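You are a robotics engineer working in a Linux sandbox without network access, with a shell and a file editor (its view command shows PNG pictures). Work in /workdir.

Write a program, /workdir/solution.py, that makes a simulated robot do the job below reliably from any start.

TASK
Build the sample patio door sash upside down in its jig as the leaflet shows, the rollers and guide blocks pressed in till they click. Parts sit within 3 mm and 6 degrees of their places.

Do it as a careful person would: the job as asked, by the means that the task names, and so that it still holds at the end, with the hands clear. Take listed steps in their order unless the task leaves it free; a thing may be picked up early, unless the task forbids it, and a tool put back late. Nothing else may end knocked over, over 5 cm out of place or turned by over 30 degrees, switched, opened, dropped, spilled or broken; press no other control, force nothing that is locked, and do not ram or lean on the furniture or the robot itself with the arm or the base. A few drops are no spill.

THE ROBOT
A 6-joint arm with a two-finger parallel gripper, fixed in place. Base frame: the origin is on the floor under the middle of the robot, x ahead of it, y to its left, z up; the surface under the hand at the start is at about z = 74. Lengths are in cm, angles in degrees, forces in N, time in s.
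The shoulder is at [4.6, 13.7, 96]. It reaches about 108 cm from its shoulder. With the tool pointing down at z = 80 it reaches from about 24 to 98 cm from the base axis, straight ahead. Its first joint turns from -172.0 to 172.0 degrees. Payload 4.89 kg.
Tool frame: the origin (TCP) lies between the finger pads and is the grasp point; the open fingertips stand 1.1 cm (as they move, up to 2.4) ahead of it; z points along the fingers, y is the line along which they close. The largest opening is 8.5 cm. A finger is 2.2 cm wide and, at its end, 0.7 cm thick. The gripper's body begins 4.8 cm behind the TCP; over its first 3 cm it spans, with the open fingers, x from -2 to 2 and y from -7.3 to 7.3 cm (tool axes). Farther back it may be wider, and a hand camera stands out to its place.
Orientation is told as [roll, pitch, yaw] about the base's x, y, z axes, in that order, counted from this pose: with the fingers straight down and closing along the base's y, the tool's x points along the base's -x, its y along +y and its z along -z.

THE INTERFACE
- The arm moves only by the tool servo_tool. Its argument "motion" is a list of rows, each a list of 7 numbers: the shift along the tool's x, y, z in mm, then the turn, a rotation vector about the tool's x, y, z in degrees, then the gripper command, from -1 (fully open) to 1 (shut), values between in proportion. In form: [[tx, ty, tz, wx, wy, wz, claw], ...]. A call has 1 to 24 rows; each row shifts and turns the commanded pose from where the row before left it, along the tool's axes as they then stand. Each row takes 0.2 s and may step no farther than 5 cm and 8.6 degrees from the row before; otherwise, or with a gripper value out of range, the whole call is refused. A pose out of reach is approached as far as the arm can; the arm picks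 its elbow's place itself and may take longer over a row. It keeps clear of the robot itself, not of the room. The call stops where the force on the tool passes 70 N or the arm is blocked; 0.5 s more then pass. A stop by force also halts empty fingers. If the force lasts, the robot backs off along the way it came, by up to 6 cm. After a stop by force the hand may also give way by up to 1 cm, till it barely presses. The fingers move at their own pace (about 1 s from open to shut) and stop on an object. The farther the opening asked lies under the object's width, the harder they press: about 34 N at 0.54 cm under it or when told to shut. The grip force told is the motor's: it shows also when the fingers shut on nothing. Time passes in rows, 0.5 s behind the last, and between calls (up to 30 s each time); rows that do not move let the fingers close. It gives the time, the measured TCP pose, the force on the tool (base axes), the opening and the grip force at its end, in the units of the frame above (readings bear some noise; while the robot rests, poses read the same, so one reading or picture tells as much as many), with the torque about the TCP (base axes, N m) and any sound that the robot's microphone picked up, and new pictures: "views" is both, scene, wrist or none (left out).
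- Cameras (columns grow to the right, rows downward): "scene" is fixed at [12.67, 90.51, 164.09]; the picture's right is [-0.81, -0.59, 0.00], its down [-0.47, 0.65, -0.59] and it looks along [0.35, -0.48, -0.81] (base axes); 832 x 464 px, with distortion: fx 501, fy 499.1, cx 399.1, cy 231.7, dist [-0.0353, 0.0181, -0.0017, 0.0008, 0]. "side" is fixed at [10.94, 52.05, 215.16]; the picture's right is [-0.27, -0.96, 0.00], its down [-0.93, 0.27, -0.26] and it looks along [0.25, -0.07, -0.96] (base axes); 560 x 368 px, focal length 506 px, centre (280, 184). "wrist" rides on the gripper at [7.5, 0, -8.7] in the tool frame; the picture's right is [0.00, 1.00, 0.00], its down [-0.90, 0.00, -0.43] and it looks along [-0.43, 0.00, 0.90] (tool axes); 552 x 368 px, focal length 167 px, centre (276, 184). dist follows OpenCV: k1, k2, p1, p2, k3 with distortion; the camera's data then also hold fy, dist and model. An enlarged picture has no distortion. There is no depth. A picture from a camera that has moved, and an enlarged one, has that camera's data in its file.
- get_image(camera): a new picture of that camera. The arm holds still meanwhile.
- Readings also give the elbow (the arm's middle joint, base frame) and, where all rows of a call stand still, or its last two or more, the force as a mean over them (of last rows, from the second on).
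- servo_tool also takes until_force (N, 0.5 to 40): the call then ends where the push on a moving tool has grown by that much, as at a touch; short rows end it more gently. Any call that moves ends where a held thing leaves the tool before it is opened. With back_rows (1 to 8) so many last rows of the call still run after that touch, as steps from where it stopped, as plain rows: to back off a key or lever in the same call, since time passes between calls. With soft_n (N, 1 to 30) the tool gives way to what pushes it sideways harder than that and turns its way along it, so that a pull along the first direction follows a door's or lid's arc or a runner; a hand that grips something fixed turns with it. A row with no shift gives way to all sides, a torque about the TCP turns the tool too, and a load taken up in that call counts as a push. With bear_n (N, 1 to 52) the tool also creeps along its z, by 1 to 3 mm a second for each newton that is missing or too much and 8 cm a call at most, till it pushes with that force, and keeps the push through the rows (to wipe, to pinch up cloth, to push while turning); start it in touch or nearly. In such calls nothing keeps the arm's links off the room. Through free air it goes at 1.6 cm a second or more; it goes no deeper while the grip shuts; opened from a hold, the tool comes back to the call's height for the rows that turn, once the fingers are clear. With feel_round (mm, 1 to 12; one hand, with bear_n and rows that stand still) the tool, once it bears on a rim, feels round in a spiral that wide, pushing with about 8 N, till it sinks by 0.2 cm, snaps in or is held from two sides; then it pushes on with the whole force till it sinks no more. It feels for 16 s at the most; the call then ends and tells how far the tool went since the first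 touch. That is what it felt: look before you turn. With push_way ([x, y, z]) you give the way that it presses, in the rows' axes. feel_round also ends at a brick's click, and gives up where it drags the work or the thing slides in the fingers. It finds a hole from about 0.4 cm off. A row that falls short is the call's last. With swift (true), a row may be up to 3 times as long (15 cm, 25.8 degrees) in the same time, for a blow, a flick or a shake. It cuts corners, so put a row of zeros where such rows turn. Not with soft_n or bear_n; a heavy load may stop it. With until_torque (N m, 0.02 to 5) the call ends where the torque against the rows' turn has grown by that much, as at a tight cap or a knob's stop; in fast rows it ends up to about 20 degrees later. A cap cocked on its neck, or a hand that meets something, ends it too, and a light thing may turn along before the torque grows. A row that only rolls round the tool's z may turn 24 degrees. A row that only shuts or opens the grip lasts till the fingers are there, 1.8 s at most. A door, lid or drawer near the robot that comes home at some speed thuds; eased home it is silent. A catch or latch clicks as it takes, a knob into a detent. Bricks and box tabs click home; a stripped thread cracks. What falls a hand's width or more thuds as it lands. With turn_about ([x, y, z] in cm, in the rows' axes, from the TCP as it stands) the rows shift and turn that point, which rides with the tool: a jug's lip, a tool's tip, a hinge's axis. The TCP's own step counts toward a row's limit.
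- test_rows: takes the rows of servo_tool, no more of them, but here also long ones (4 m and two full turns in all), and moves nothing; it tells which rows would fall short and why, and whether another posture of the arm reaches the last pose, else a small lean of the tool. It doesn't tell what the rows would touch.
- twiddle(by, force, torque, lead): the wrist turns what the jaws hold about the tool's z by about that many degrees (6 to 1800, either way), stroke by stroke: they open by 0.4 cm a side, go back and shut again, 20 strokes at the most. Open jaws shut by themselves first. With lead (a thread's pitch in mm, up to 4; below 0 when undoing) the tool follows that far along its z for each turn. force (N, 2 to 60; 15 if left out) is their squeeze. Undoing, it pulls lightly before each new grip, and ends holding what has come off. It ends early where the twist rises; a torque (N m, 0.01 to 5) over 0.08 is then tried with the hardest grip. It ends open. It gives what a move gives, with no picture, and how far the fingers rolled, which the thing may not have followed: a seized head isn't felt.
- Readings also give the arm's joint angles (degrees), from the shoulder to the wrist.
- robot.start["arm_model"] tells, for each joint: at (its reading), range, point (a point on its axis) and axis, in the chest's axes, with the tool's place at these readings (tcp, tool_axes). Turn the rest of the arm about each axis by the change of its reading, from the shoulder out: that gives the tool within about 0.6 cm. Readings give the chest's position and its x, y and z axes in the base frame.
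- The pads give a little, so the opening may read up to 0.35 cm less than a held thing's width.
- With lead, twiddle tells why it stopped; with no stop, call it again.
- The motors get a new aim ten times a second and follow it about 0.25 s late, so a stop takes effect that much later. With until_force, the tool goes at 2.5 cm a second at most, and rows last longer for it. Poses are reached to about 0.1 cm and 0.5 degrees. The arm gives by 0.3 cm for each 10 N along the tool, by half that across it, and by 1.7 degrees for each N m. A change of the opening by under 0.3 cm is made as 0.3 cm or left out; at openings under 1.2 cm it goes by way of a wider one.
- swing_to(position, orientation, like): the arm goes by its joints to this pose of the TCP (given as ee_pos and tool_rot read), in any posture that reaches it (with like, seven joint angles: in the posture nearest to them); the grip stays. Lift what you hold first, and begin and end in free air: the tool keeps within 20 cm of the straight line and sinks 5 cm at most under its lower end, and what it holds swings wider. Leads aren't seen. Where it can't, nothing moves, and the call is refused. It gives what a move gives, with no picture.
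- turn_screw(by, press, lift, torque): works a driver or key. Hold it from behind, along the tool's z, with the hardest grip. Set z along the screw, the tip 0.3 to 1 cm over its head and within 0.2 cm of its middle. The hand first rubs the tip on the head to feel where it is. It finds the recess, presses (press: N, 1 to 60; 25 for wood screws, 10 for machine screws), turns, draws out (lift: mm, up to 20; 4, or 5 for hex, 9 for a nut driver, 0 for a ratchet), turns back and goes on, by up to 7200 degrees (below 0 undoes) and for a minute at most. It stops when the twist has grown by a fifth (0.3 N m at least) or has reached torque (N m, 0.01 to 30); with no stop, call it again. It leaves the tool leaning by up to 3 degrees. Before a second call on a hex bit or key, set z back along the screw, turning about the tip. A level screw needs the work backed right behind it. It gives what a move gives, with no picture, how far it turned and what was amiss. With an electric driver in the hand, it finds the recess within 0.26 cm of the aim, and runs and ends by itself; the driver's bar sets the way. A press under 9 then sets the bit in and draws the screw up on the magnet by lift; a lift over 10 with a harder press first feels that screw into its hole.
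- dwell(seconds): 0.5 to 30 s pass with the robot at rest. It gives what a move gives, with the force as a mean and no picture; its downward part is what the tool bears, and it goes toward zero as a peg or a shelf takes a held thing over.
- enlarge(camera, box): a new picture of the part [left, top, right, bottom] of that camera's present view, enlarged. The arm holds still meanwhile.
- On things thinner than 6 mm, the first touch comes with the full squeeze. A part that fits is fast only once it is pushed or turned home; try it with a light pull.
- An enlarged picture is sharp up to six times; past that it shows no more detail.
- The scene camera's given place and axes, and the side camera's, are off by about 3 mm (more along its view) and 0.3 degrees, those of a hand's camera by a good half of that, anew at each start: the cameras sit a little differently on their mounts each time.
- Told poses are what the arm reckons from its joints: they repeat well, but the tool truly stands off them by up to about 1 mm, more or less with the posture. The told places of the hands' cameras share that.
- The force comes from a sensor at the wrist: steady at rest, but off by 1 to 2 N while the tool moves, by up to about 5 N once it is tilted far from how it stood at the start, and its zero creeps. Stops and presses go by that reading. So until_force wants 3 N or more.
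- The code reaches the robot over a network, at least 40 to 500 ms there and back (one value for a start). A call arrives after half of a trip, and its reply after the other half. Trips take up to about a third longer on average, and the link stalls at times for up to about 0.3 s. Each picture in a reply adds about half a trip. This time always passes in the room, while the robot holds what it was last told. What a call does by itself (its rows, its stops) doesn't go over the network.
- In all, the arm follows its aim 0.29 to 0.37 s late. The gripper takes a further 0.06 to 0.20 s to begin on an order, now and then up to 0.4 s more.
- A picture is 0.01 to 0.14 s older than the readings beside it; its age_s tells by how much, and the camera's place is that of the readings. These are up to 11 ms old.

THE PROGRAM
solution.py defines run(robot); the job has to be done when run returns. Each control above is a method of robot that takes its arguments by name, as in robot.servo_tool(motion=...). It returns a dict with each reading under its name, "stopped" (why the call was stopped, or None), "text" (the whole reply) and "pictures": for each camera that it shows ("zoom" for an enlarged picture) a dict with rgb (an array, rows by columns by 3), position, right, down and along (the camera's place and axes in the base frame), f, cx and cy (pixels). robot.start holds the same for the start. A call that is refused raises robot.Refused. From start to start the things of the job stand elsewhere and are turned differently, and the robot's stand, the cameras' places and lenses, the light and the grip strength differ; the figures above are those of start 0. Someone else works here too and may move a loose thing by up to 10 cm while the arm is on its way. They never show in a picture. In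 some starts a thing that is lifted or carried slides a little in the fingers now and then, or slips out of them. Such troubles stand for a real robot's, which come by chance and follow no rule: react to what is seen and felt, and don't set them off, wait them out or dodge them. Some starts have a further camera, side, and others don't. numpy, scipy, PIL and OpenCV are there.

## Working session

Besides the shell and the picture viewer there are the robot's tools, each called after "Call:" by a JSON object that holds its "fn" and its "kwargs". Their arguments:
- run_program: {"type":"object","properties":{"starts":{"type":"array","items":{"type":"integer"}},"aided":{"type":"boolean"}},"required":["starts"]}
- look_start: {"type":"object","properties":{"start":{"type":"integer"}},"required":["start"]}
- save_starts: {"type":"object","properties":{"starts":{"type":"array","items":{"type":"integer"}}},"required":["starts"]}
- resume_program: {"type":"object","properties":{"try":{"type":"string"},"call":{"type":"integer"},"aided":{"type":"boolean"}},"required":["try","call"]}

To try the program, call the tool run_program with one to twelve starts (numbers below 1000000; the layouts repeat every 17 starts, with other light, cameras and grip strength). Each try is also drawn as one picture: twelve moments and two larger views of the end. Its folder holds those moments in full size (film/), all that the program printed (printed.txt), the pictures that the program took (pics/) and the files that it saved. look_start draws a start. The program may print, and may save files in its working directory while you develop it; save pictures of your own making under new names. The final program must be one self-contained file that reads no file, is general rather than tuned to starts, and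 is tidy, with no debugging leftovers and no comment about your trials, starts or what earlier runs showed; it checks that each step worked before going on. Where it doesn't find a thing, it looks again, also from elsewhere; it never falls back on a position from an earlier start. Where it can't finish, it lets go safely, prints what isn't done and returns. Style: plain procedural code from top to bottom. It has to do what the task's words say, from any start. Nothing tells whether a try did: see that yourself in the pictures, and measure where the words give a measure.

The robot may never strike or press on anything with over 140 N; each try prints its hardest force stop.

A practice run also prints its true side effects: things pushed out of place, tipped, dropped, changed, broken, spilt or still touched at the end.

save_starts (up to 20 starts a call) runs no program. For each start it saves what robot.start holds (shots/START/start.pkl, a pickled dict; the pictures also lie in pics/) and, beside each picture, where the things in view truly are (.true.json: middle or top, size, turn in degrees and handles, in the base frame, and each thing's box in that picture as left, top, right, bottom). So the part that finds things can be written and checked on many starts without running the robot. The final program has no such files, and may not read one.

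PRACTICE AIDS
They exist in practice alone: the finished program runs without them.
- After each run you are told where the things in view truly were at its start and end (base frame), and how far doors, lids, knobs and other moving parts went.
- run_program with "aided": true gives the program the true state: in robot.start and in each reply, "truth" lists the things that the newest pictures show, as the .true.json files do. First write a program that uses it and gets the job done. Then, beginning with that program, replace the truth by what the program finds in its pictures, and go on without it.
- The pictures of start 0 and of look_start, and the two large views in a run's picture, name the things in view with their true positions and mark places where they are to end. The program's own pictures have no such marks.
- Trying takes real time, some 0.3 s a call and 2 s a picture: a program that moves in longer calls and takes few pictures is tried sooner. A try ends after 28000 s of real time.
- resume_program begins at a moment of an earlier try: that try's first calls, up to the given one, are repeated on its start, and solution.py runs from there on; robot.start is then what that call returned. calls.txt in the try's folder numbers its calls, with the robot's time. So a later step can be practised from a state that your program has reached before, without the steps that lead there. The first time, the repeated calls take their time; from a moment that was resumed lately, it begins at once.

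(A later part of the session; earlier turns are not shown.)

```bash
cd /workdir; cat src/a_geometry.py src/a_parts.py
```

```text
"""Builds the sample patio door sash upside down in its jig.

Lengths are in cm, angles in degrees. A pose is a 4 x 4 matrix. A box is a pose whose
axes are scaled by the box's half sizes.
"""
import collections
import functools
import itertools
from types import SimpleNamespace as Record

import cv2
import numpy as np
from numpy.linalg import inv, norm
from scipy.ndimage import gaussian_filter1d
from scipy.spatial.transform import Rotation

robot = None
arm = Record()
world = Record()


class Trouble(Exception):
    """A step did not go as planned."""


# ---------------------------------------------------------------- geometry

def frame(position=(0, 0, 0), turn=(0, 0, 0)):
    pose = np.eye(4)
    pose[:3, :3] = cv2.Rodrigues(np.radians(turn))[0]
    pose[:3, 3] = position
    return pose


def turned(x=0, y=0, z=0):
    return frame(turn=(x, y, z))


def raised(pose, height):
    return frame((0, 0, height)) @ pose


def apply(pose, points):
    return np.asarray(points, float) @ pose[:3, :3].T + pose[:3, 3]


def unit(vectors):
    return vectors / np.maximum(norm(vectors, axis=-1, keepdims=True), 1e-9)


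def turn_of(pose):
    return Rotation.from_matrix(pose[:3, :3]).as_rotvec(degrees=True)


def apart(a, b):
    """Distance and angle between two poses."""
    return np.array([norm(a[:3, 3] - b[:3, 3]), norm(turn_of(inv(a) @ b))])


def level(pose, height):
    """A pose stood upright at a height, with the heading of its x."""
    return frame((*pose[:2, 3], height), (0, 0, np.degrees(np.arctan2(pose[1, 0], pose[0, 0]))))


def box(x, y, z):
    low, high = np.array([x, y, z], float).T
    return frame((low + high) / 2) * [*np.abs(high - low) / 2, 1]


def extent(boxes):
    return np.abs(boxes[..., :3, 0]) + np.abs(boxes[..., :3, 1]) + np.abs(boxes[..., :3, 2])


def lowest(boxes):
    return (boxes[..., 2, 3] - extent(boxes)[..., 2]).min(-1)


def clearance(groups, obstacles, enough=4.0):
    """The least gap between each group of boxes and the obstacles, by separating axes."""
    least = np.full(len(groups), float(enough))
    middles, reaches = groups[..., :3, 3].transpose(2, 0, 1), extent(groups).transpose(2, 0, 1) + enough
    lows, highs = middles - reaches, middles + reaches
    for obstacle, half in zip(obstacles, extent(obstacles)):
        low, high = (obstacle[:3, 3] + sign * half for sign in (-1, 1))
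        near = (lows[2] < high[2]) & (lows[1] < high[1]) & (highs[1] > low[1]) & (lows[0] < high[0]) & (highs[0] > low[0])
        group, member = np.nonzero(near & (highs[2] > low[2]))
        if not len(group):
            continue
        size = norm(obstacle[:3, :3], axis=0)
        local = (inv(obstacle / [*size, 1]) @ groups[group, member])[:, :3].transpose(2, 1, 0)
        edges, offset = local[:3], local[3]
        crossed = [np.array([0 * e[0], e[2], -e[1]]) for e in edges] + [np.array([e[2], 0 * e[0], -e[0]]) for e in edges]
        axes = np.array([*np.eye(3)[:, :, None] + 0 * offset, *edges, *crossed, *[np.array([e[1], -e[0], 0 * e[0]]) for e in edges]])
        spans = np.abs(np.einsum('akn,ekn->ean', axes, local))
        lengths = np.sqrt(np.einsum('akn,akn->an', axes, axes))
        gaps = (spans[3] - spans[0] - spans[1] - spans[2] - np.einsum('akn,k->an', np.abs(axes), size) - 1e-6) / (lengths + 1e-12)
        np.minimum.at(least, group, gaps.max(0))
    return least


# ---------------------------------------------------------------- shapes
# A shape has edges (two ends and the normals of the two faces that meet there)
# and convex solids (sets of half spaces) that hide what lies behind them.

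def rectangle(half_x, half_y, x=0):
    return np.array([[half_x, half_y], [-half_x, half_y], [-half_x, -half_y], [half_x, -half_y]]) + [x, 0]


def loft(*levels):
    """The convex solid through outlines that are given as (height, outline) from below."""
    rings = [np.c_[outline, np.full(len(outline), z)] for z, outline in levels]
    sides = [unit(np.cross(np.roll(a, -1, 0) - a, b - a)) for a, b in zip(rings, rings[1:])]
    up = np.tile([0, 0, 1.0], (len(rings[0]), 1))
    faces = [-up, *sides, up]
    edges = [np.stack([r, np.roll(r, -1, 0), faces[i], faces[i + 1]], 1) for i, r in enumerate(rings)]
    edges += [np.stack([a, b, n, np.roll(n, 1, 0)], 1) for a, b, n in zip(rings, rings[1:], sides)]
    normals = np.vstack([*sides, -up[:1], up[:1]])
    return Record(edges=np.vstack(edges), solids=[np.c_[normals, (normals @ np.vstack(rings).T).max(1)]])


def prism(outline, bottom, top):
    return loft((bottom, outline), (top, outline))


def rim(outline, z):
    """The outline of an opening in the face at height z, which looks away from the middle."""
    ring = np.c_[outline, np.full(len(outline), z)]
    normal = np.tile([0, 0, np.sign(z)], (len(ring), 1))
    return Record(edges=np.stack([ring, np.roll(ring, -1, 0), normal, normal], 1), solids=[])


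def join(*shapes):
    return Record(edges=np.vstack([s.edges for s in shapes]), solids=[h for s in shapes for h in s.solids])


def moved(shape, pose):
    edges = shape.edges @ pose[:3, :3].T
    edges[:, :2] += pose[:3, 3]
    return Record(edges=edges, solids=[h * [1, 1, 1, -1] @ inv(pose) * [1, 1, 1, -1] for h in shape.solids])


def solid_of(some_box):
    axes = unit(some_box[:3, :3].T)
    normals = np.vstack([axes, -axes])
    return np.c_[normals, normals @ some_box[:3, 3] + np.tile(norm(some_box[:3, :3], axis=0), 2)]


# ---------------------------------------------------------------- the things of the job
# A part's frame lies in its middle, with z up as it stands in the jig.

HALF_TURN = [turned(z=0), turned(z=180)]
QUARTER_TURNS = [turned(z=90 * k) for k in range(4)]
FACES_UP = [turned(x=90 * k) for k in range(4)] + [turned(y=90), turned(y=-90)]
CUBE_TURNS = [frame(turn=turn) for turn in Rotation.create_group('O').as_rotvec(degrees=True)]
SOCKET = 9.9
ROLLER_POCKET = 5.5
BOARD = 0.8


def kind_of(name, size, shape, colour, alike, boxes=None, bulk=None, opaque=None):
    """alike are the turns that leave a thing looking the same; bulk is the box that has its colour."""
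    half = np.array(size) / 2
    whole = box(*zip(-half, half))
    return Record(name=name, half=half, shape=shape, colour=colour, alike=alike,
                  boxes=np.array(boxes or [whole]), bulk=whole if bulk is None else bulk, opaque=opaque or boxes or [whole])


def rail_shape(half_height, *openings):
    sockets = [rectangle(0.83, 0.83, x) for x in (-SOCKET, SOCKET)] + [rectangle(8.83, 0.36)]
    grooved = -half_height if openings else half_height
    return join(prism(rectangle(11.5, 1.3), -half_height, half_height),
                *[rim(outline, grooved) for outline in sockets], *[rim(outline, half_height) for outline in openings])


def stile_shape():
    notch = [[1.6, -0.365], [1.1, -0.365], [1.1, 0.365], [1.6, 0.365]]
    shape = join(prism(np.vstack([rectangle(1.6, 1.3), notch]), -6, 6), *[rim(rectangle(0.83, 0.83), z) for z in (-6, 6)])
    shape.solids = prism(rectangle(1.6, 1.3), -6, 6).solids
    return shape


def pane_shape():
    shape = join(prism(rectangle(8.7, 6.7), -0.3, 0.3), *[rim(rectangle(7.9, 5.9), z) for z in (-0.3, 0.3)])
    shape.solids = []
    return moved(shape, turned(x=90))


def roller_shape():
    angles = np.radians(np.arange(0, 360, 15))
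    wheel = prism(1.7 * np.c_[np.cos(angles), np.sin(angles)], -0.36, 0.36)
    wheel.edges = wheel.edges[:2 * len(angles)]
    body = loft((-1.85, rectangle(2.36, 0.56)), (-1.63, rectangle(2.51, 0.71)), (0.54, rectangle(2.51, 0.71)))
    return join(body, moved(wheel, frame((0, 0, 0.15), (90, 0, 0))))


def jig_shape():
    def block(half_x, half_y, x, y):
        return moved(loft((0.8, rectangle(half_x, half_y)), (2.15, rectangle(half_x, half_y)),
                          (2.45, rectangle(half_x - 0.2, half_y - 0.2))), frame((x, y, 0)))
    return join(prism(rectangle(14, 4.45), 0, 0.8), *[block(0.71, 2.7, 12.29 * x, 0) for x in (-1, 1)],
                *[block(2.5, 0.7, 8.835 * x, 2.05 * y) for x in (-1, 1) for y in (-1, 1)])


HEAD_RAIL = kind_of('head rail', (23, 2.6, 3.2), rail_shape(1.6), 'dark', HALF_TURN)
ROLLER_RAIL = kind_of('roller rail', (23, 2.6, 4.4), rail_shape(
    2.2, rectangle(1.83, 0.73), *[rectangle(0.71, 0.71, x) for x in (-SOCKET, SOCKET)],
    *[rectangle(2.53, 0.73, x) for x in (-ROLLER_POCKET, ROLLER_POCKET)]), 'dark', HALF_TURN)
PEG = kind_of('corner peg', (1.6, 1.6, 5), loft(
    (-2.5, rectangle(0.64, 0.64)), (-2.22, rectangle(0.8, 0.8)), (2.22, rectangle(0.8, 0.8)), (2.5, rectangle(0.64, 0.64))),
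    'white', QUARTER_TURNS + [turn @ turned(x=180) for turn in QUARTER_TURNS])
STILE = kind_of('stile', (3.2, 2.6, 12), stile_shape(), 'dark', [turned(), turned(x=180)])
PANE = kind_of('pane', (17.4, 0.6, 13.4), pane_shape(), 'dark', HALF_TURN + [turn @ turned(x=180) for turn in HALF_TURN],
               opaque=[turn @ bar for turn in (turned(), turned(y=180))
                       for bar in (box((-8.7, 8.7), (-0.3, 0.3), (5.9, 6.7)), box((7.9, 8.7), (-0.3, 0.3), (-6.7, 6.7)))])
GLASS = box((-7.9, 7.9), (-0.05, 0.05), (-5.9, 5.9))
ROLLER_BOXES = [box((-2.5, 2.5), (-0.7, 0.7), (-1.85, 0.5)), box((-1.5, 1.5), (-0.42, 0.42), (0.5, 1.85))]
ROLLER = kind_of('roller', (5, 1.4, 3.7), roller_shape(), 'silver', HALF_TURN, ROLLER_BOXES, ROLLER_BOXES[0])
GUIDE = kind_of('guide block', (2.2, 2.2, 2.2), join(
    loft((-1.1, rectangle(0.57, 0.57)), (-0.87, rectangle(0.7, 0.7)), (0.08, rectangle(0.7, 0.7))),
    loft((0.08, rectangle(1.1, 1.1)), (0.87, rectangle(1.1, 1.1)), (1.1, rectangle(0.95, 0.95)))), 'dark', QUARTER_TURNS,
    [box((-1.1, 1.1), (-1.1, 1.1), (0.1, 1.1)), box((-0.68, 0.68), (-0.68, 0.68), (-1.1, 0.1))])
SEAL = kind_of('dust seal', (3.6, 1.4, 2.4), join(prism(rectangle(1.67, 0.58), 0.22, 1.13), loft(
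    (-1.2, rectangle(1.66, 0.56)), (-0.98, rectangle(1.8, 0.7)), (0.22, rectangle(1.8, 0.7)))), 'grey', HALF_TURN)
JIG_BOXES = [box((-14, 14), (-4.45, 4.45), (0, 0.8)), box((6.3, 13), (-2.75, 2.75), (0, 2.45)),
             box((-13, -6.3), (-2.75, 2.75), (0, 2.45))]
JIG = kind_of('jig', (28, 8.9, 0), jig_shape(), 'wood', HALF_TURN, JIG_BOXES, JIG_BOXES[0])
HOLDER_BOXES = [box((-7, 7), (-3, 3), (0, 0.8)), box((-6, 6), (-1.8, 1.8), (0, 3))]
HOLDER = kind_of('pane holder', (14, 6, 0), join(prism(rectangle(7, 3), 0, 0.8), *[
    prism(rectangle(6, 0.7) + [0, y], 0.8, 3) for y in (-1.1, 1.1)]), 'wood', HALF_TURN, HOLDER_BOXES, HOLDER_BOXES[0])
LEAFLET = kind_of('leaflet', (0, 42, 0), moved(prism(rectangle(0.1, 21, 0.1), 0, 30.7), turned(y=16)), 'silver', [turned()],
                  [turned(y=16) @ b for b in (box((0, 0.6), (-21, 21), (0, 30.7)), box((0, 12), (-10, 10), (0, 26)))])
STOCK = [(JIG, 1), (HOLDER, 1), (HEAD_RAIL, 1), (ROLLER_RAIL, 1), (PANE, 1), (STILE, 2),
         (PEG, 4), (ROLLER, 2), (GUIDE, 2), (SEAL, 1)]
```

```bash
cd /workdir; cat src/b_arm.py src/c_vision.py
```

```text
# ---------------------------------------------------------------- the arm's geometry

POINTING_DOWN = turned(y=180)
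UPPER_ARM, FOREARM, WRIST_ASIDE, WRIST_AHEAD, HAND_LENGTH = 42.5, 39.2, 13.35, 10.0, 24.2
JOINT_LOW = np.array([-165, -90, 14, -60, 25, -170])
JOINT_HIGH = np.array([165, 105, 148, 265, 155, 170])
FULL_OPENING = 8.52


def spin(axis, angles):
    a, b = {'x': (1, 2), 'y': (2, 0), 'z': (0, 1)}[axis]
    poses = np.tile(np.eye(4), (len(angles), 1, 1))
    poses[:, a, a] = poses[:, b, b] = np.cos(np.radians(angles))
    poses[:, b, a] = np.sin(np.radians(angles))
    poses[:, a, b] = -poses[:, b, a]
    return poses


def link_frames(joints):
    """Frames of forearm, first wrist link, second wrist link and tool for rows of joint angles."""
    j = np.atleast_2d(joints).T
    elbow = frame(arm.shoulder) @ spin('z', j[0]) @ spin('y', j[1]) @ frame((0, 0, UPPER_ARM)) @ spin('y', j[2])
    first = elbow @ frame((0, 0, FOREARM)) @ spin('y', -j[3])
    second = first @ frame((WRIST_AHEAD, WRIST_ASIDE, 0)) @ spin('x', 90 - j[4])
    tool = second @ spin('z', -j[5]) @ frame((0, 0, -HAND_LENGTH)) @ POINTING_DOWN
    return elbow, first, second, tool


def joints_for(poses):
    """Joint angles for tool poses, with the elbow up, and whether each pose is in reach."""
    poses = np.reshape(poses, (-1, 4, 4))
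    wrist = poses[:, :3, 3] - HAND_LENGTH * poses[:, :3, 2] - arm.shoulder
    radius = np.sqrt(np.maximum((wrist[:, :2] ** 2).sum(1) - WRIST_ASIDE ** 2, 1))
    pan = np.degrees(np.arctan2(wrist[:, 1], wrist[:, 0]) - np.arctan2(WRIST_ASIDE, radius))
    rest = spin('z', -pan) @ poses @ POINTING_DOWN
    pitch = np.arctan2(rest[:, 0, 2], rest[:, 2, 2])
    roll = np.arcsin(np.clip(-rest[:, 1, 2], -1, 1))
    twist = np.arctan2(rest[:, 1, 0], rest[:, 1, 1])
    out, up = radius - WRIST_AHEAD * np.cos(pitch), wrist[:, 2] + WRIST_AHEAD * np.sin(pitch)
    bend = np.arccos(np.clip((out ** 2 + up ** 2 - UPPER_ARM ** 2 - FOREARM ** 2) / (2 * UPPER_ARM * FOREARM), -1, 1))
    lean = np.arctan2(out, up) - np.arctan2(FOREARM * np.sin(bend), UPPER_ARM + FOREARM * np.cos(bend))
    joints = np.c_[pan, np.degrees(np.c_[lean, bend, lean + bend - pitch, np.pi / 2 - roll, -twist])]
    return joints, ((joints > JOINT_LOW) & (joints < JOINT_HIGH)).all(1)


def fingertip(opening):
    """How far the fingertips stand ahead of the TCP."""
    return np.sqrt(5.715 ** 2 - (opening / 2 - 0.55) ** 2) - 3.27


@functools.lru_cache(None)
def hand_boxes(opening):
    tip, half = fingertip(opening), opening / 2
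    boxes = [box((-2, 2), np.array([-1, 1]) * max(half + 3.2, 6.6), (-10, tip - 6.2)),
             box((-3.9, 3.9), (-4.3, 4.3), (-16, -6.8)),
             box((3, 10.5), (-2, 2), (-14.5, -8.2)),
             box((-7, -3), (-2.5, 2.5), (-14, -6.8))]
    for side in (-1, 1):
        boxes += [box((-1.1, 1.1), side * (half + np.array([0, 0.8])), (tip - 1.9, tip)),
                  box((-1.3, 1.3), side * (half + np.array([0, 1.6])), (tip - 3.6, tip - 1.9)),
                  box((-2, 2), side * (half + np.array([0, 3.1])), (tip - 6.2, tip - 3.6))]
    return np.array(boxes)


def arm_boxes(joints, carried):
    """The boxes of the arm's outer links and of what rides on the tool, for rows of joint angles."""
    elbow, first, second, tool = link_frames(joints)
    thick = np.array([-4.2, 4.2])
    links = [elbow @ box(thick, (-4.2, 5), (0, FOREARM + 4.2)),
             elbow @ box((-6, 6), (-6, 19), (-6, 12)),
             first @ box(thick, (-6, WRIST_ASIDE + 4.2), thick),
             first @ box((-6, WRIST_AHEAD + 4.2), WRIST_ASIDE + thick, thick),
             second @ box(thick, thick, (-10, 6))]
    return np.concatenate([np.stack(links, 1), tool[:, None] @ carried], 1)


def carried_boxes():
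    hand = hand_boxes(arm.opening)
    return np.concatenate([hand, arm.hold @ arm.load.kind.boxes]) if arm.load else hand


def others(*ignored):
    return [thing for thing in world.things if not any(thing is other for other in ignored)]


def loose_parts():
    return [thing for thing in world.things if not thing.built and thing.kind not in (JIG, HOLDER, LEAFLET)]


def obstacles(*ignored):
    return np.concatenate([world.keep_out] + [t.pose @ t.kind.boxes for t in others(arm.load, *ignored)])


def off_bench(boxes):
    """How far groups of boxes are from the bench. Only for a fallen pane may they come down between it and the robot's stand."""
    if not world.by_edge:
        return lowest(boxes) - world.top
    return clearance(boxes, np.array([world.bench @ box((-BENCH_DEPTH / 2 - 0.6, 60), (-200, 200), (-74, 0)),
                                      box((-16, 21), (-24, 19), (0, 84))]))


# ---------------------------------------------------------------- moving

def told_pose(reply):
    pose = frame(reply['ee_pos'])
    pose[:3, :3] = Rotation.from_euler('xyz', reply['tool_rot'], degrees=True).as_matrix()
    return pose @ POINTING_DOWN


def line(start, end, step):
    """Poses from start to end, at most step apart and within the turn that a row allows."""
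    distance, angle = apart(start, end)
    count = int(max(1, np.ceil(distance / step), np.ceil(angle / 8)))
    change = inv(start) @ end
    return [start @ frame(change[:3, 3] * k / count, turn_of(change) * k / count) for k in range(1, count + 1)]


def send(poses, options):
    """One call of the arm, with a row for each pose. Gives the poses that it passed, back from where it is now."""
    rows, aims = [], [arm.aim]
    for pose in poses:
        change = inv(aims[-1]) @ pose
        shift, turn = np.round(change[:3, 3], 2), np.round(turn_of(change), 1)
        rows.append([float(v) for v in (*shift * 10, *turn, arm.claw)])
        aims.append(aims[-1] @ frame(shift, turn))
    arm.reply = robot.servo_tool(motion=rows, **options)
    arm.opening, arm.aim, arm.told = arm.reply['gripper_width'], aims[-1], told_pose(arm.reply)
    arm.snapped |= any(sound in str(arm.reply.get('heard')) for sound in ('snap', 'click'))
    arm.stopped = arm.reply['stopped'] or ('out of reach' if 'out of reach' in arm.reply['text'] else '')
    if arm.stopped:
        passed = [pose for a, b in zip(aims, aims[1:]) for pose in [a, *line(a, b, 0.1)]]
        nearest = min(passed, key=lambda pose: apart(pose, arm.told) @ [1, 0.1])
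        arm.aim = nearest if (apart(nearest, arm.told) < (0.5, 2)).all() else arm.told
    note('  servo', len(rows), options or '', apart(arm.aim, arm.told), brief(arm.reply))  #DEV
    return aims[::-1]


def follow(poses, **options):
    """Leads the tool through the poses. Tells whether it came to the last."""
    for first in range(0, len(poses), 24):
        way_back = send(poses[first:first + 24], options)
        stopped = arm.stopped
        if arm.load and 'left the tool' in stopped:
            send([arm.aim] * 5, {})
        if arm.load and arm.opening < 0.3:
            world.things = others(arm.load)
            name, arm.load = arm.load.kind.name, None
            raise Trouble(f'the {name} slipped out of the fingers')
        nearest = np.argmin([apart(pose, arm.told) @ [1, 0.1] for pose in way_back])
        if stopped == 'out of reach':
            send([*line(arm.aim, way_back[nearest], 2), *way_back[nearest + 1:]][:24], {})
            raise Trouble('the place is out of reach')
        if stopped:
            return False
        if (apart(arm.aim, arm.told) > (1.2, 4)).any():
            send(way_back[1:nearest + 2], {})
            raise Trouble('something is in the way of the arm')
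    return True


def move(*poses, step=2.0, **options):
    """Moves along straight lines."""
    return follow([p for a, b in zip((arm.aim, *poses), poses) for p in line(a, b, step)], **options)


def set_opening(opening):
    arm.claw = float(np.clip(1 - 2 * opening / FULL_OPENING, -1, 1))
    follow([arm.aim])


def settle(pose):
    """Goes to a pose with a last step that is large enough for the arm to follow it exactly."""
    return move(raised(pose, 0.35) @ turned(z=1.5), pose, pose, step=0.9)


def sweep(a, b, step):
    """Joint angles from a to b, so close that the tool moves about step from one to the next."""
    coarse = link_frames(np.linspace(a, b, 5))[3]
    shifts, turns = zip(*map(apart, coarse, coarse[1:]))
    return np.linspace(a, b, 1 + int(max(1, np.ceil(4 * max(max(shifts) / step, max(turns) / (1.8 * step))))))


def fall_risk(places):
    """How bad it is to lose a part at these places: high up, near the bench's edge or the leaflet, or over other parts."""
    x, y, height = np.moveaxis(apply(inv(world.bench), places), -1, 0)
    from_leaflet = norm(np.maximum(np.abs(apply(inv(world.leaflet.pose), places)[..., :2]) - (0, 21), 0), axis=-1)
    inside = np.min([x + BENCH_DEPTH / 2, BENCH_WIDTH / 2 - np.abs(y), from_leaflet - 4], 0)
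    below = sum(np.exp(-norm(places[..., :2] - part.pose[:2, 3], axis=-1) ** 2 / 20) for part in loose_parts() if part is not arm.load)
    return height / 8 + 8 * below + 30 * np.exp(np.minimum(-inside / (0.3 * np.abs(height) + 1), 1))


def leg_costs(starts, ends, loaded):
    """What speaks against the legs between rows of joint angles: their length, and with a load the harm that a fall would do."""
    joints = np.linspace(starts, ends, 10 if loaded else 2)
    places = link_frames(joints.reshape(-1, 6))[3][:, :3, 3].reshape(len(joints), -1, 3)
    lengths = np.maximum(norm(np.diff(places, axis=0), axis=-1).sum(0), np.abs(ends - starts).max(-1) / 2.5)
    return lengths * (1 + fall_risk(places).mean(0)) if loaded else lengths


def possible_ways(start, goal, rising):
    """Poses, and ways through them as rows of their numbers.

    A rising way keeps low till it is near the goal, and may turn toward the goal's heading, or tilt halfway too, while it is low.
    """
    def above(pose):
        inward = unit((arm.shoulder - pose[:3, 3]) * [1, 1, 0])
        shifts = [inward * back + [0, 0, up] for back in (0, 8, 20) for up in (0, 2, 5, 9, 14, 19, 26, 36)]
        shifts += [inward * 3 + [0, side, up] for side in (-5, 5) for up in (3, 10, 22)]
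        return [frame(shift) @ pose for shift in shifts]

    poses = above(start) + above(goal)
    last = len(poses) // 2
    ways = [(0, a, a, b, b, last) for a in range(last) for b in range(last, 2 * last)]
    poses.append(frame((-6, 0, 1.5)) @ goal)
    change = goal @ inv(start)
    heading = turned(z=np.degrees(np.arctan2(change[1, 0] - change[0, 1], change[0, 0] + change[1, 1])))
    tilt = turn_of(change @ inv(heading))
    turns = [turned(), heading, frame(turn=tilt / 2) @ heading][:3 if norm(tilt) > 30 else 2]
    for x, y, turn in itertools.product((-11, -6, 0, 11), (-24, -12, 0, 12, 24), turns) if rising else ():
        top, first = frame((x, y, 1.5)) @ goal, len(poses)
        under, rise = frame((*top[:2, 3], start[2, 3])) @ turn @ frame(-start[:3, 3]) @ start, top[2, 3] - start[2, 3]
        poses += [top] + [raised(under, up) for up in (2, 5, 9, 14, rise, rise + 6)]
        ways += [(0, a, first + low, first + high, b, last) for low in (1, 2, 3, 4) for a in range(low + 1)
                 for high in (0, 5, 6) for b in (last, last + 2, 2 * last)]
    return poses, np.array(ways)


def route(start, goal, carried, around):
    """Joint angles at the corners of a clear way between two tool poses, or None. A load is kept where a fall does least harm."""
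    def room(joints):
        boxes = arm_boxes(joints, carried)
        return np.minimum(clearance(boxes, around), off_bench(boxes))

    @functools.lru_cache(None)
    def gaps_on(a, b):
        joints = sweep(nodes[a], nodes[b], 1.5)
        return room(joints), link_frames(joints)[3][:, :3, 3]

    @functools.lru_cache(None)
    def clear(a, b, margin):
        gaps, spots = gaps_on(a, b) if a != b else (free[[a]], places[[a]])
        near_ends = [min(free[end], margin) - 0.3 + 0.15 * norm(spots - places[end], axis=1) for end in ends]
        return (gaps >= np.minimum(margin, np.minimum(*near_ends))).all()

    loaded = len(carried) > len(hand_boxes(0))
    poses, ways = possible_ways(start, goal, loaded and goal[2, 3] > start[2, 3] + 10)
    nodes, reached = joints_for(poses)
    ends = ways[0, [0, -1]]
    reached[ends] = True
    places, free, ways = link_frames(nodes)[3][:, :3, 3], room(nodes), ways[reached[ways].all(1)]
    legs, which = np.unique(ways[:, :-1] * len(nodes) + ways[:, 1:], return_inverse=True)
    costs = leg_costs(nodes[legs // len(nodes)], nodes[legs % len(nodes)], loaded)[which].reshape(len(ways), -1).sum(1)
    costs = np.outer((1, 1.25 if loaded else 10, 100, 1000), costs)
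    for tier, k in zip(*np.unravel_index(costs.argsort(None), costs.shape)):
        way, margin = ways[k].tolist(), (3.0, 1.5, 0.7, 0.15)[tier]
        if all(clear(a, b, margin) for a, b in [*zip(way, way), way[:2], *zip(way[::-1][1:], way[::-1])]):
            return [nodes[node] for node, _ in itertools.groupby(way)]
    return None


def travel(goal):
    """Goes to a pose along a clear way; slowly and by feel where it is tight or leads down among the things."""
    carried, around = carried_boxes(), obstacles()
    corners = route(arm.aim, goal, carried, around)
    if corners is None:
        raise Trouble('no clear way for the arm')
    legs = [sweep(a, b, 3 if arm.load else 4.2) for a, b in zip(corners, corners[1:])]
    joints = np.vstack([corners[0]] + [rows for leg in legs for rows in (leg[1:], leg[-1])])
    boxes = arm_boxes(joints, carried)
    heights = lowest(boxes) - world.top
    wary = (clearance(boxes, around)[1:] < 1.2) | ((heights[1:] < 13) & (np.diff(heights) < -0.3))
    poses = zip(link_frames(joints[1:])[3], wary | np.r_[False, wary[:-1]])
    for slowly, stretch in itertools.groupby(poses, key=lambda item: item[1]):
        if not follow([pose for pose, _ in stretch], **(dict(until_force=12) if slowly else {})):
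            raise Trouble('the arm was stopped on its way')


# ---------------------------------------------------------------- pictures

NOMINAL_MOUNT = frame((7.5, 0, -8.75), (0, -25.5, 0)) @ turned(z=90)


def view_of(picture, on_hand):
    """A picture with its camera, the tool's pose and the boxes of the robot that may show in it."""
    told = frame(picture['position'])
    told[:3, :3] = Rotation.from_matrix(np.array([picture[k] for k in ('right', 'down', 'along')]).T).as_matrix()
    tool, hand = told @ inv(NOMINAL_MOUNT) if on_hand else arm.aim, hand_boxes(arm.opening)
    return Record(image=picture['rgb'].astype('f4'), told=told, on_hand=on_hand, tool=tool,
                  focal=np.array([picture['f'], picture.get('fy', picture['f'])]),
                  centre=np.array([picture['cx'], picture['cy']]) - 0.5, dist=picture.get('dist'),
                  robot=tool @ hand[4:] if on_hand else arm_boxes(joints_for(tool)[0], hand)[0])


def camera_of(view):
    return view.told @ (arm.mount_error if view.on_hand else world.scene_error)


def project(view, points, camera=None):
    camera = camera_of(view) if camera is None else camera
    local = (points - camera[:3, 3]) @ camera[:3, :3]
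    flat = local[..., :2] / np.maximum(local[..., 2:], 1e-3)
    if view.dist is not None:
        r2 = (flat ** 2).sum(-1, keepdims=True)
        flat = flat * (1 + view.dist[0] * r2 + view.dist[1] * r2 ** 2)
    return flat * view.focal + view.centre


def sample(image, pixels, outside=np.nan):
    pixels = pixels.astype('f4')
    return cv2.remap(image, pixels[..., 0], pixels[..., 1], cv2.INTER_LINEAR, borderValue=(outside,) * 4)


def enlarged(camera, whole, pixel, zoom):
    size = np.array(whole.image.shape[1::-1])
    half = size / zoom / 2
    pixel = np.clip(pixel, half, size - half)
    reply = robot.enlarge(camera=camera, box=[int(v) for v in (*pixel - half, *pixel + half)])
    return view_of(reply['pictures']['zoom'], whole.on_hand)


def photo(zoom=1.75, middle=None):
    """An enlarged picture from the hand's camera, around a point or of all ahead of the fingers."""
    whole = arm.whole_view
    pixel = (whole.centre[0], 0) if middle is None else project(whole, np.asarray(middle), arm.aim @ NOMINAL_MOUNT)
    view = enlarged('wrist', whole, pixel, zoom)
    if arm.load:
        arm.load.pose = view.tool @ arm.hold
    return view


def scene_photo(middle, height):
    """An enlarged picture from the fixed camera that takes in a height around a point."""
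    whole = world.whole_view
    zoom = len(whole.image) * norm(middle - whole.told[:3, 3]) / whole.focal[0] / height
    return enlarged('scene', whole, project(whole, middle), zoom)


# ---------------------------------------------------------------- fitting shapes to edges

def hidden(points, eye, solids):
    covered = np.zeros(len(points), bool)
    for solid in solids:
        if not len(points) or ((np.vstack([points, eye]) @ solid[:, :3].T).min(0) > solid[:, 3]).any():
            continue
        here, there = points @ solid[:, :3].T - solid[:, 3], solid[:, :3] @ eye - solid[:, 3]
        cross = here / np.where(np.abs(here - there) < 1e-9, 1e-9, here - there)
        enter = np.where(here > 0, np.where(there > 0, 2, cross), 0).max(1)
        leave = np.where((here <= 0) & (there > 0), cross, 1).min(1)
        covered |= enter < leave
    return covered


def blockers(view, *ignored):
    """The solids that may hide something in a view: the robot and the other things."""
    return np.array([solid_of(b) for b in [*view.robot, *(t.pose @ b for t in others(*ignored) for b in t.kind.opaque)]])


def edge_profiles(view, camera, shape, pose, reach, solids):
    """Spots on the visible edges of a shape, and the picture's contrast across each, within reach."""
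    eye = apply(inv(pose), camera[:3, 3])
    scale = view.focal[0] / max((pose[:3, 3] - camera[:3, 3]) @ camera[:3, 2], 5)
    start, end, face, other_face = shape.edges.transpose(1, 0, 2)
    counts = np.maximum(1, np.round(norm(end - start, axis=1) * scale / 7)).astype(int)
    edge = np.repeat(np.arange(len(counts)), counts)
    piece = (end - start)[edge] / counts[edge, None]
    spots = start[edge] + piece * (np.arange(len(edge)) - np.repeat(np.cumsum(counts) - counts, counts) + 0.5)[:, None]
    rays = unit(eye - spots)
    pixels = project(view, apply(pose, spots), camera)
    along = project(view, apply(pose, spots + 0.4 * piece), camera) - pixels
    seen = np.maximum((rays * face[edge]).sum(1), (rays * other_face[edge]).sum(1)) > 0.03
    seen &= ((pixels > 4) & (pixels < np.array(view.image.shape[1::-1]) - 5)).all(1) & (norm(along, axis=1) > 0.6)
    outside = (spots + 0.02 * (face + other_face)[edge])[seen]
    seen[seen] = ~hidden(outside, eye, shape.solids) & ~hidden(apply(pose, outside), camera[:3, 3], solids)
    if not seen.any():
        return None
    pixels, along = pixels[seen], along[seen]
    across = unit(along)[:, ::-1] * [1, -1]
    reach = max(reach * scale, 1.5)
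    offsets = np.arange(-np.ceil(reach) - 3, np.ceil(reach) + 3.1, 0.5)
    strip = (pixels[:, None, None] + offsets[:, None, None] * across[:, None, None]
             + np.linspace(-1, 1, 5)[:, None] * along[:, None, None])
    strip = np.clip(strip, 0, np.array(view.image.shape[1::-1]) - 1.01).reshape(len(pixels), -1, 2)
    colours = sample(view.image, strip, 0).reshape(len(pixels), -1, 5, 3).mean(2)
    contrast = 2 * norm(gaussian_filter1d(colours, 1.6, axis=1, order=1), axis=2)
    return Record(spots=spots[seen], pixels=pixels, across=across, offsets=offsets, contrast=contrast, reach=reach)


def match_edges(view, camera, shape, pose, reach, solids):
    """Adds to the profiles where the nearest clear edge of the picture lies, and how sure that is."""
    found = edge_profiles(view, camera, shape, pose, reach, solids)
    if found is None:
        return None
    contrast, offsets = found.contrast, found.offsets[1:-1]
    peaks = (contrast[:, 1:-1] >= contrast[:, :-2]) & (contrast[:, 1:-1] > contrast[:, 2:]) & (np.abs(offsets) <= found.reach)
    scores = peaks * contrast[:, 1:-1] ** 0.6 * np.exp(-1.2 * (offsets / found.reach) ** 2)
    best, rows = scores.argmax(1), np.arange(len(scores))
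    before, peak, after = (contrast[rows, best + k] for k in range(3))
    offset = offsets[best] + 0.25 * (before - after) / np.minimum(before - 2 * peak + after, -1e-6)
    found.weight = (scores.max(1) > 0) * peak ** 2 / (peak ** 2 + 5 ** 2)
    found.pixels = found.pixels + np.where(found.weight > 0, offset, 0)[:, None] * found.across
    return found


def fit_edges(layout, spread, reaches, guess=0):
    """Finds the values that make shapes fit the edges in pictures.

    layout(values) lists (view, camera, shape, pose, hiding solids); spread is how far each
    value may be from zero. Gives the values, and for each spot on the edges how well it then fits.
    """
    spread = np.array(spread, float)
    values = np.zeros(len(spread)) + guess
    for reach in reaches:
        matches = [match_edges(*item[:4], reach, item[4]) for item in layout(values)]
        if not any(matches):
            return values, np.zeros(1)

        def misses(trial):
            return np.concatenate([((project(view, apply(pose, m.spots), camera) - m.pixels) * m.across).sum(1)
                                   for (view, camera, _, pose, _), m in zip(layout(trial), matches) if m])

        sure = np.concatenate([m.weight for m in matches if m])
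        tolerance = np.concatenate([np.full(len(m.weight), max(0.2 * m.reach, 0.5)) for m in matches if m])
        miss = misses(values)
        slopes = np.stack([(misses(values + 1e-3 * d) - miss) / 1e-3 for d in np.eye(len(values))], 1)
        change = 0 * values
        for widen in (4, 3, 2, 1, 1, 1, 1):
            weight = sure / (1 + ((miss + slopes @ change) / (widen * tolerance)) ** 2)
            change = -np.linalg.solve(slopes.T @ (slopes * weight[:, None]) + np.diag(spread ** -2),
                                      slopes.T @ (weight * miss) + values / spread ** 2)
        values = values + change
    return values, sure * np.exp(-(miss + slopes @ change) ** 2 / 2)


def fit_pose(thing, pose, views, spread, reaches, pivot=None, masks=()):
    """Refines the pose of a thing; spread is its freedom along and about the axes of the pivot or the room.

    Edges inside the masks, which are boxes, are left out.
    """
    pivot = frame(pose[:3, 3]) if pivot is None else pivot
    solids = [[*blockers(view, thing), *map(solid_of, masks)] for view in views]
    free = np.nonzero(spread)[0]

    def placed(values):
        full = np.zeros(6)
        full[free] = values
        return pivot @ frame(full[:3], full[3:]) @ inv(pivot) @ pose

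    values, fits = fit_edges(
        lambda values: [(v, camera_of(v), thing.kind.shape, placed(values), s) for v, s in zip(views, solids)],
        np.array(spread)[free], reaches)
    return Record(pose=placed(values), quality=fits.mean(), evidence=(fits - 0.3).sum(), count=len(fits))
```

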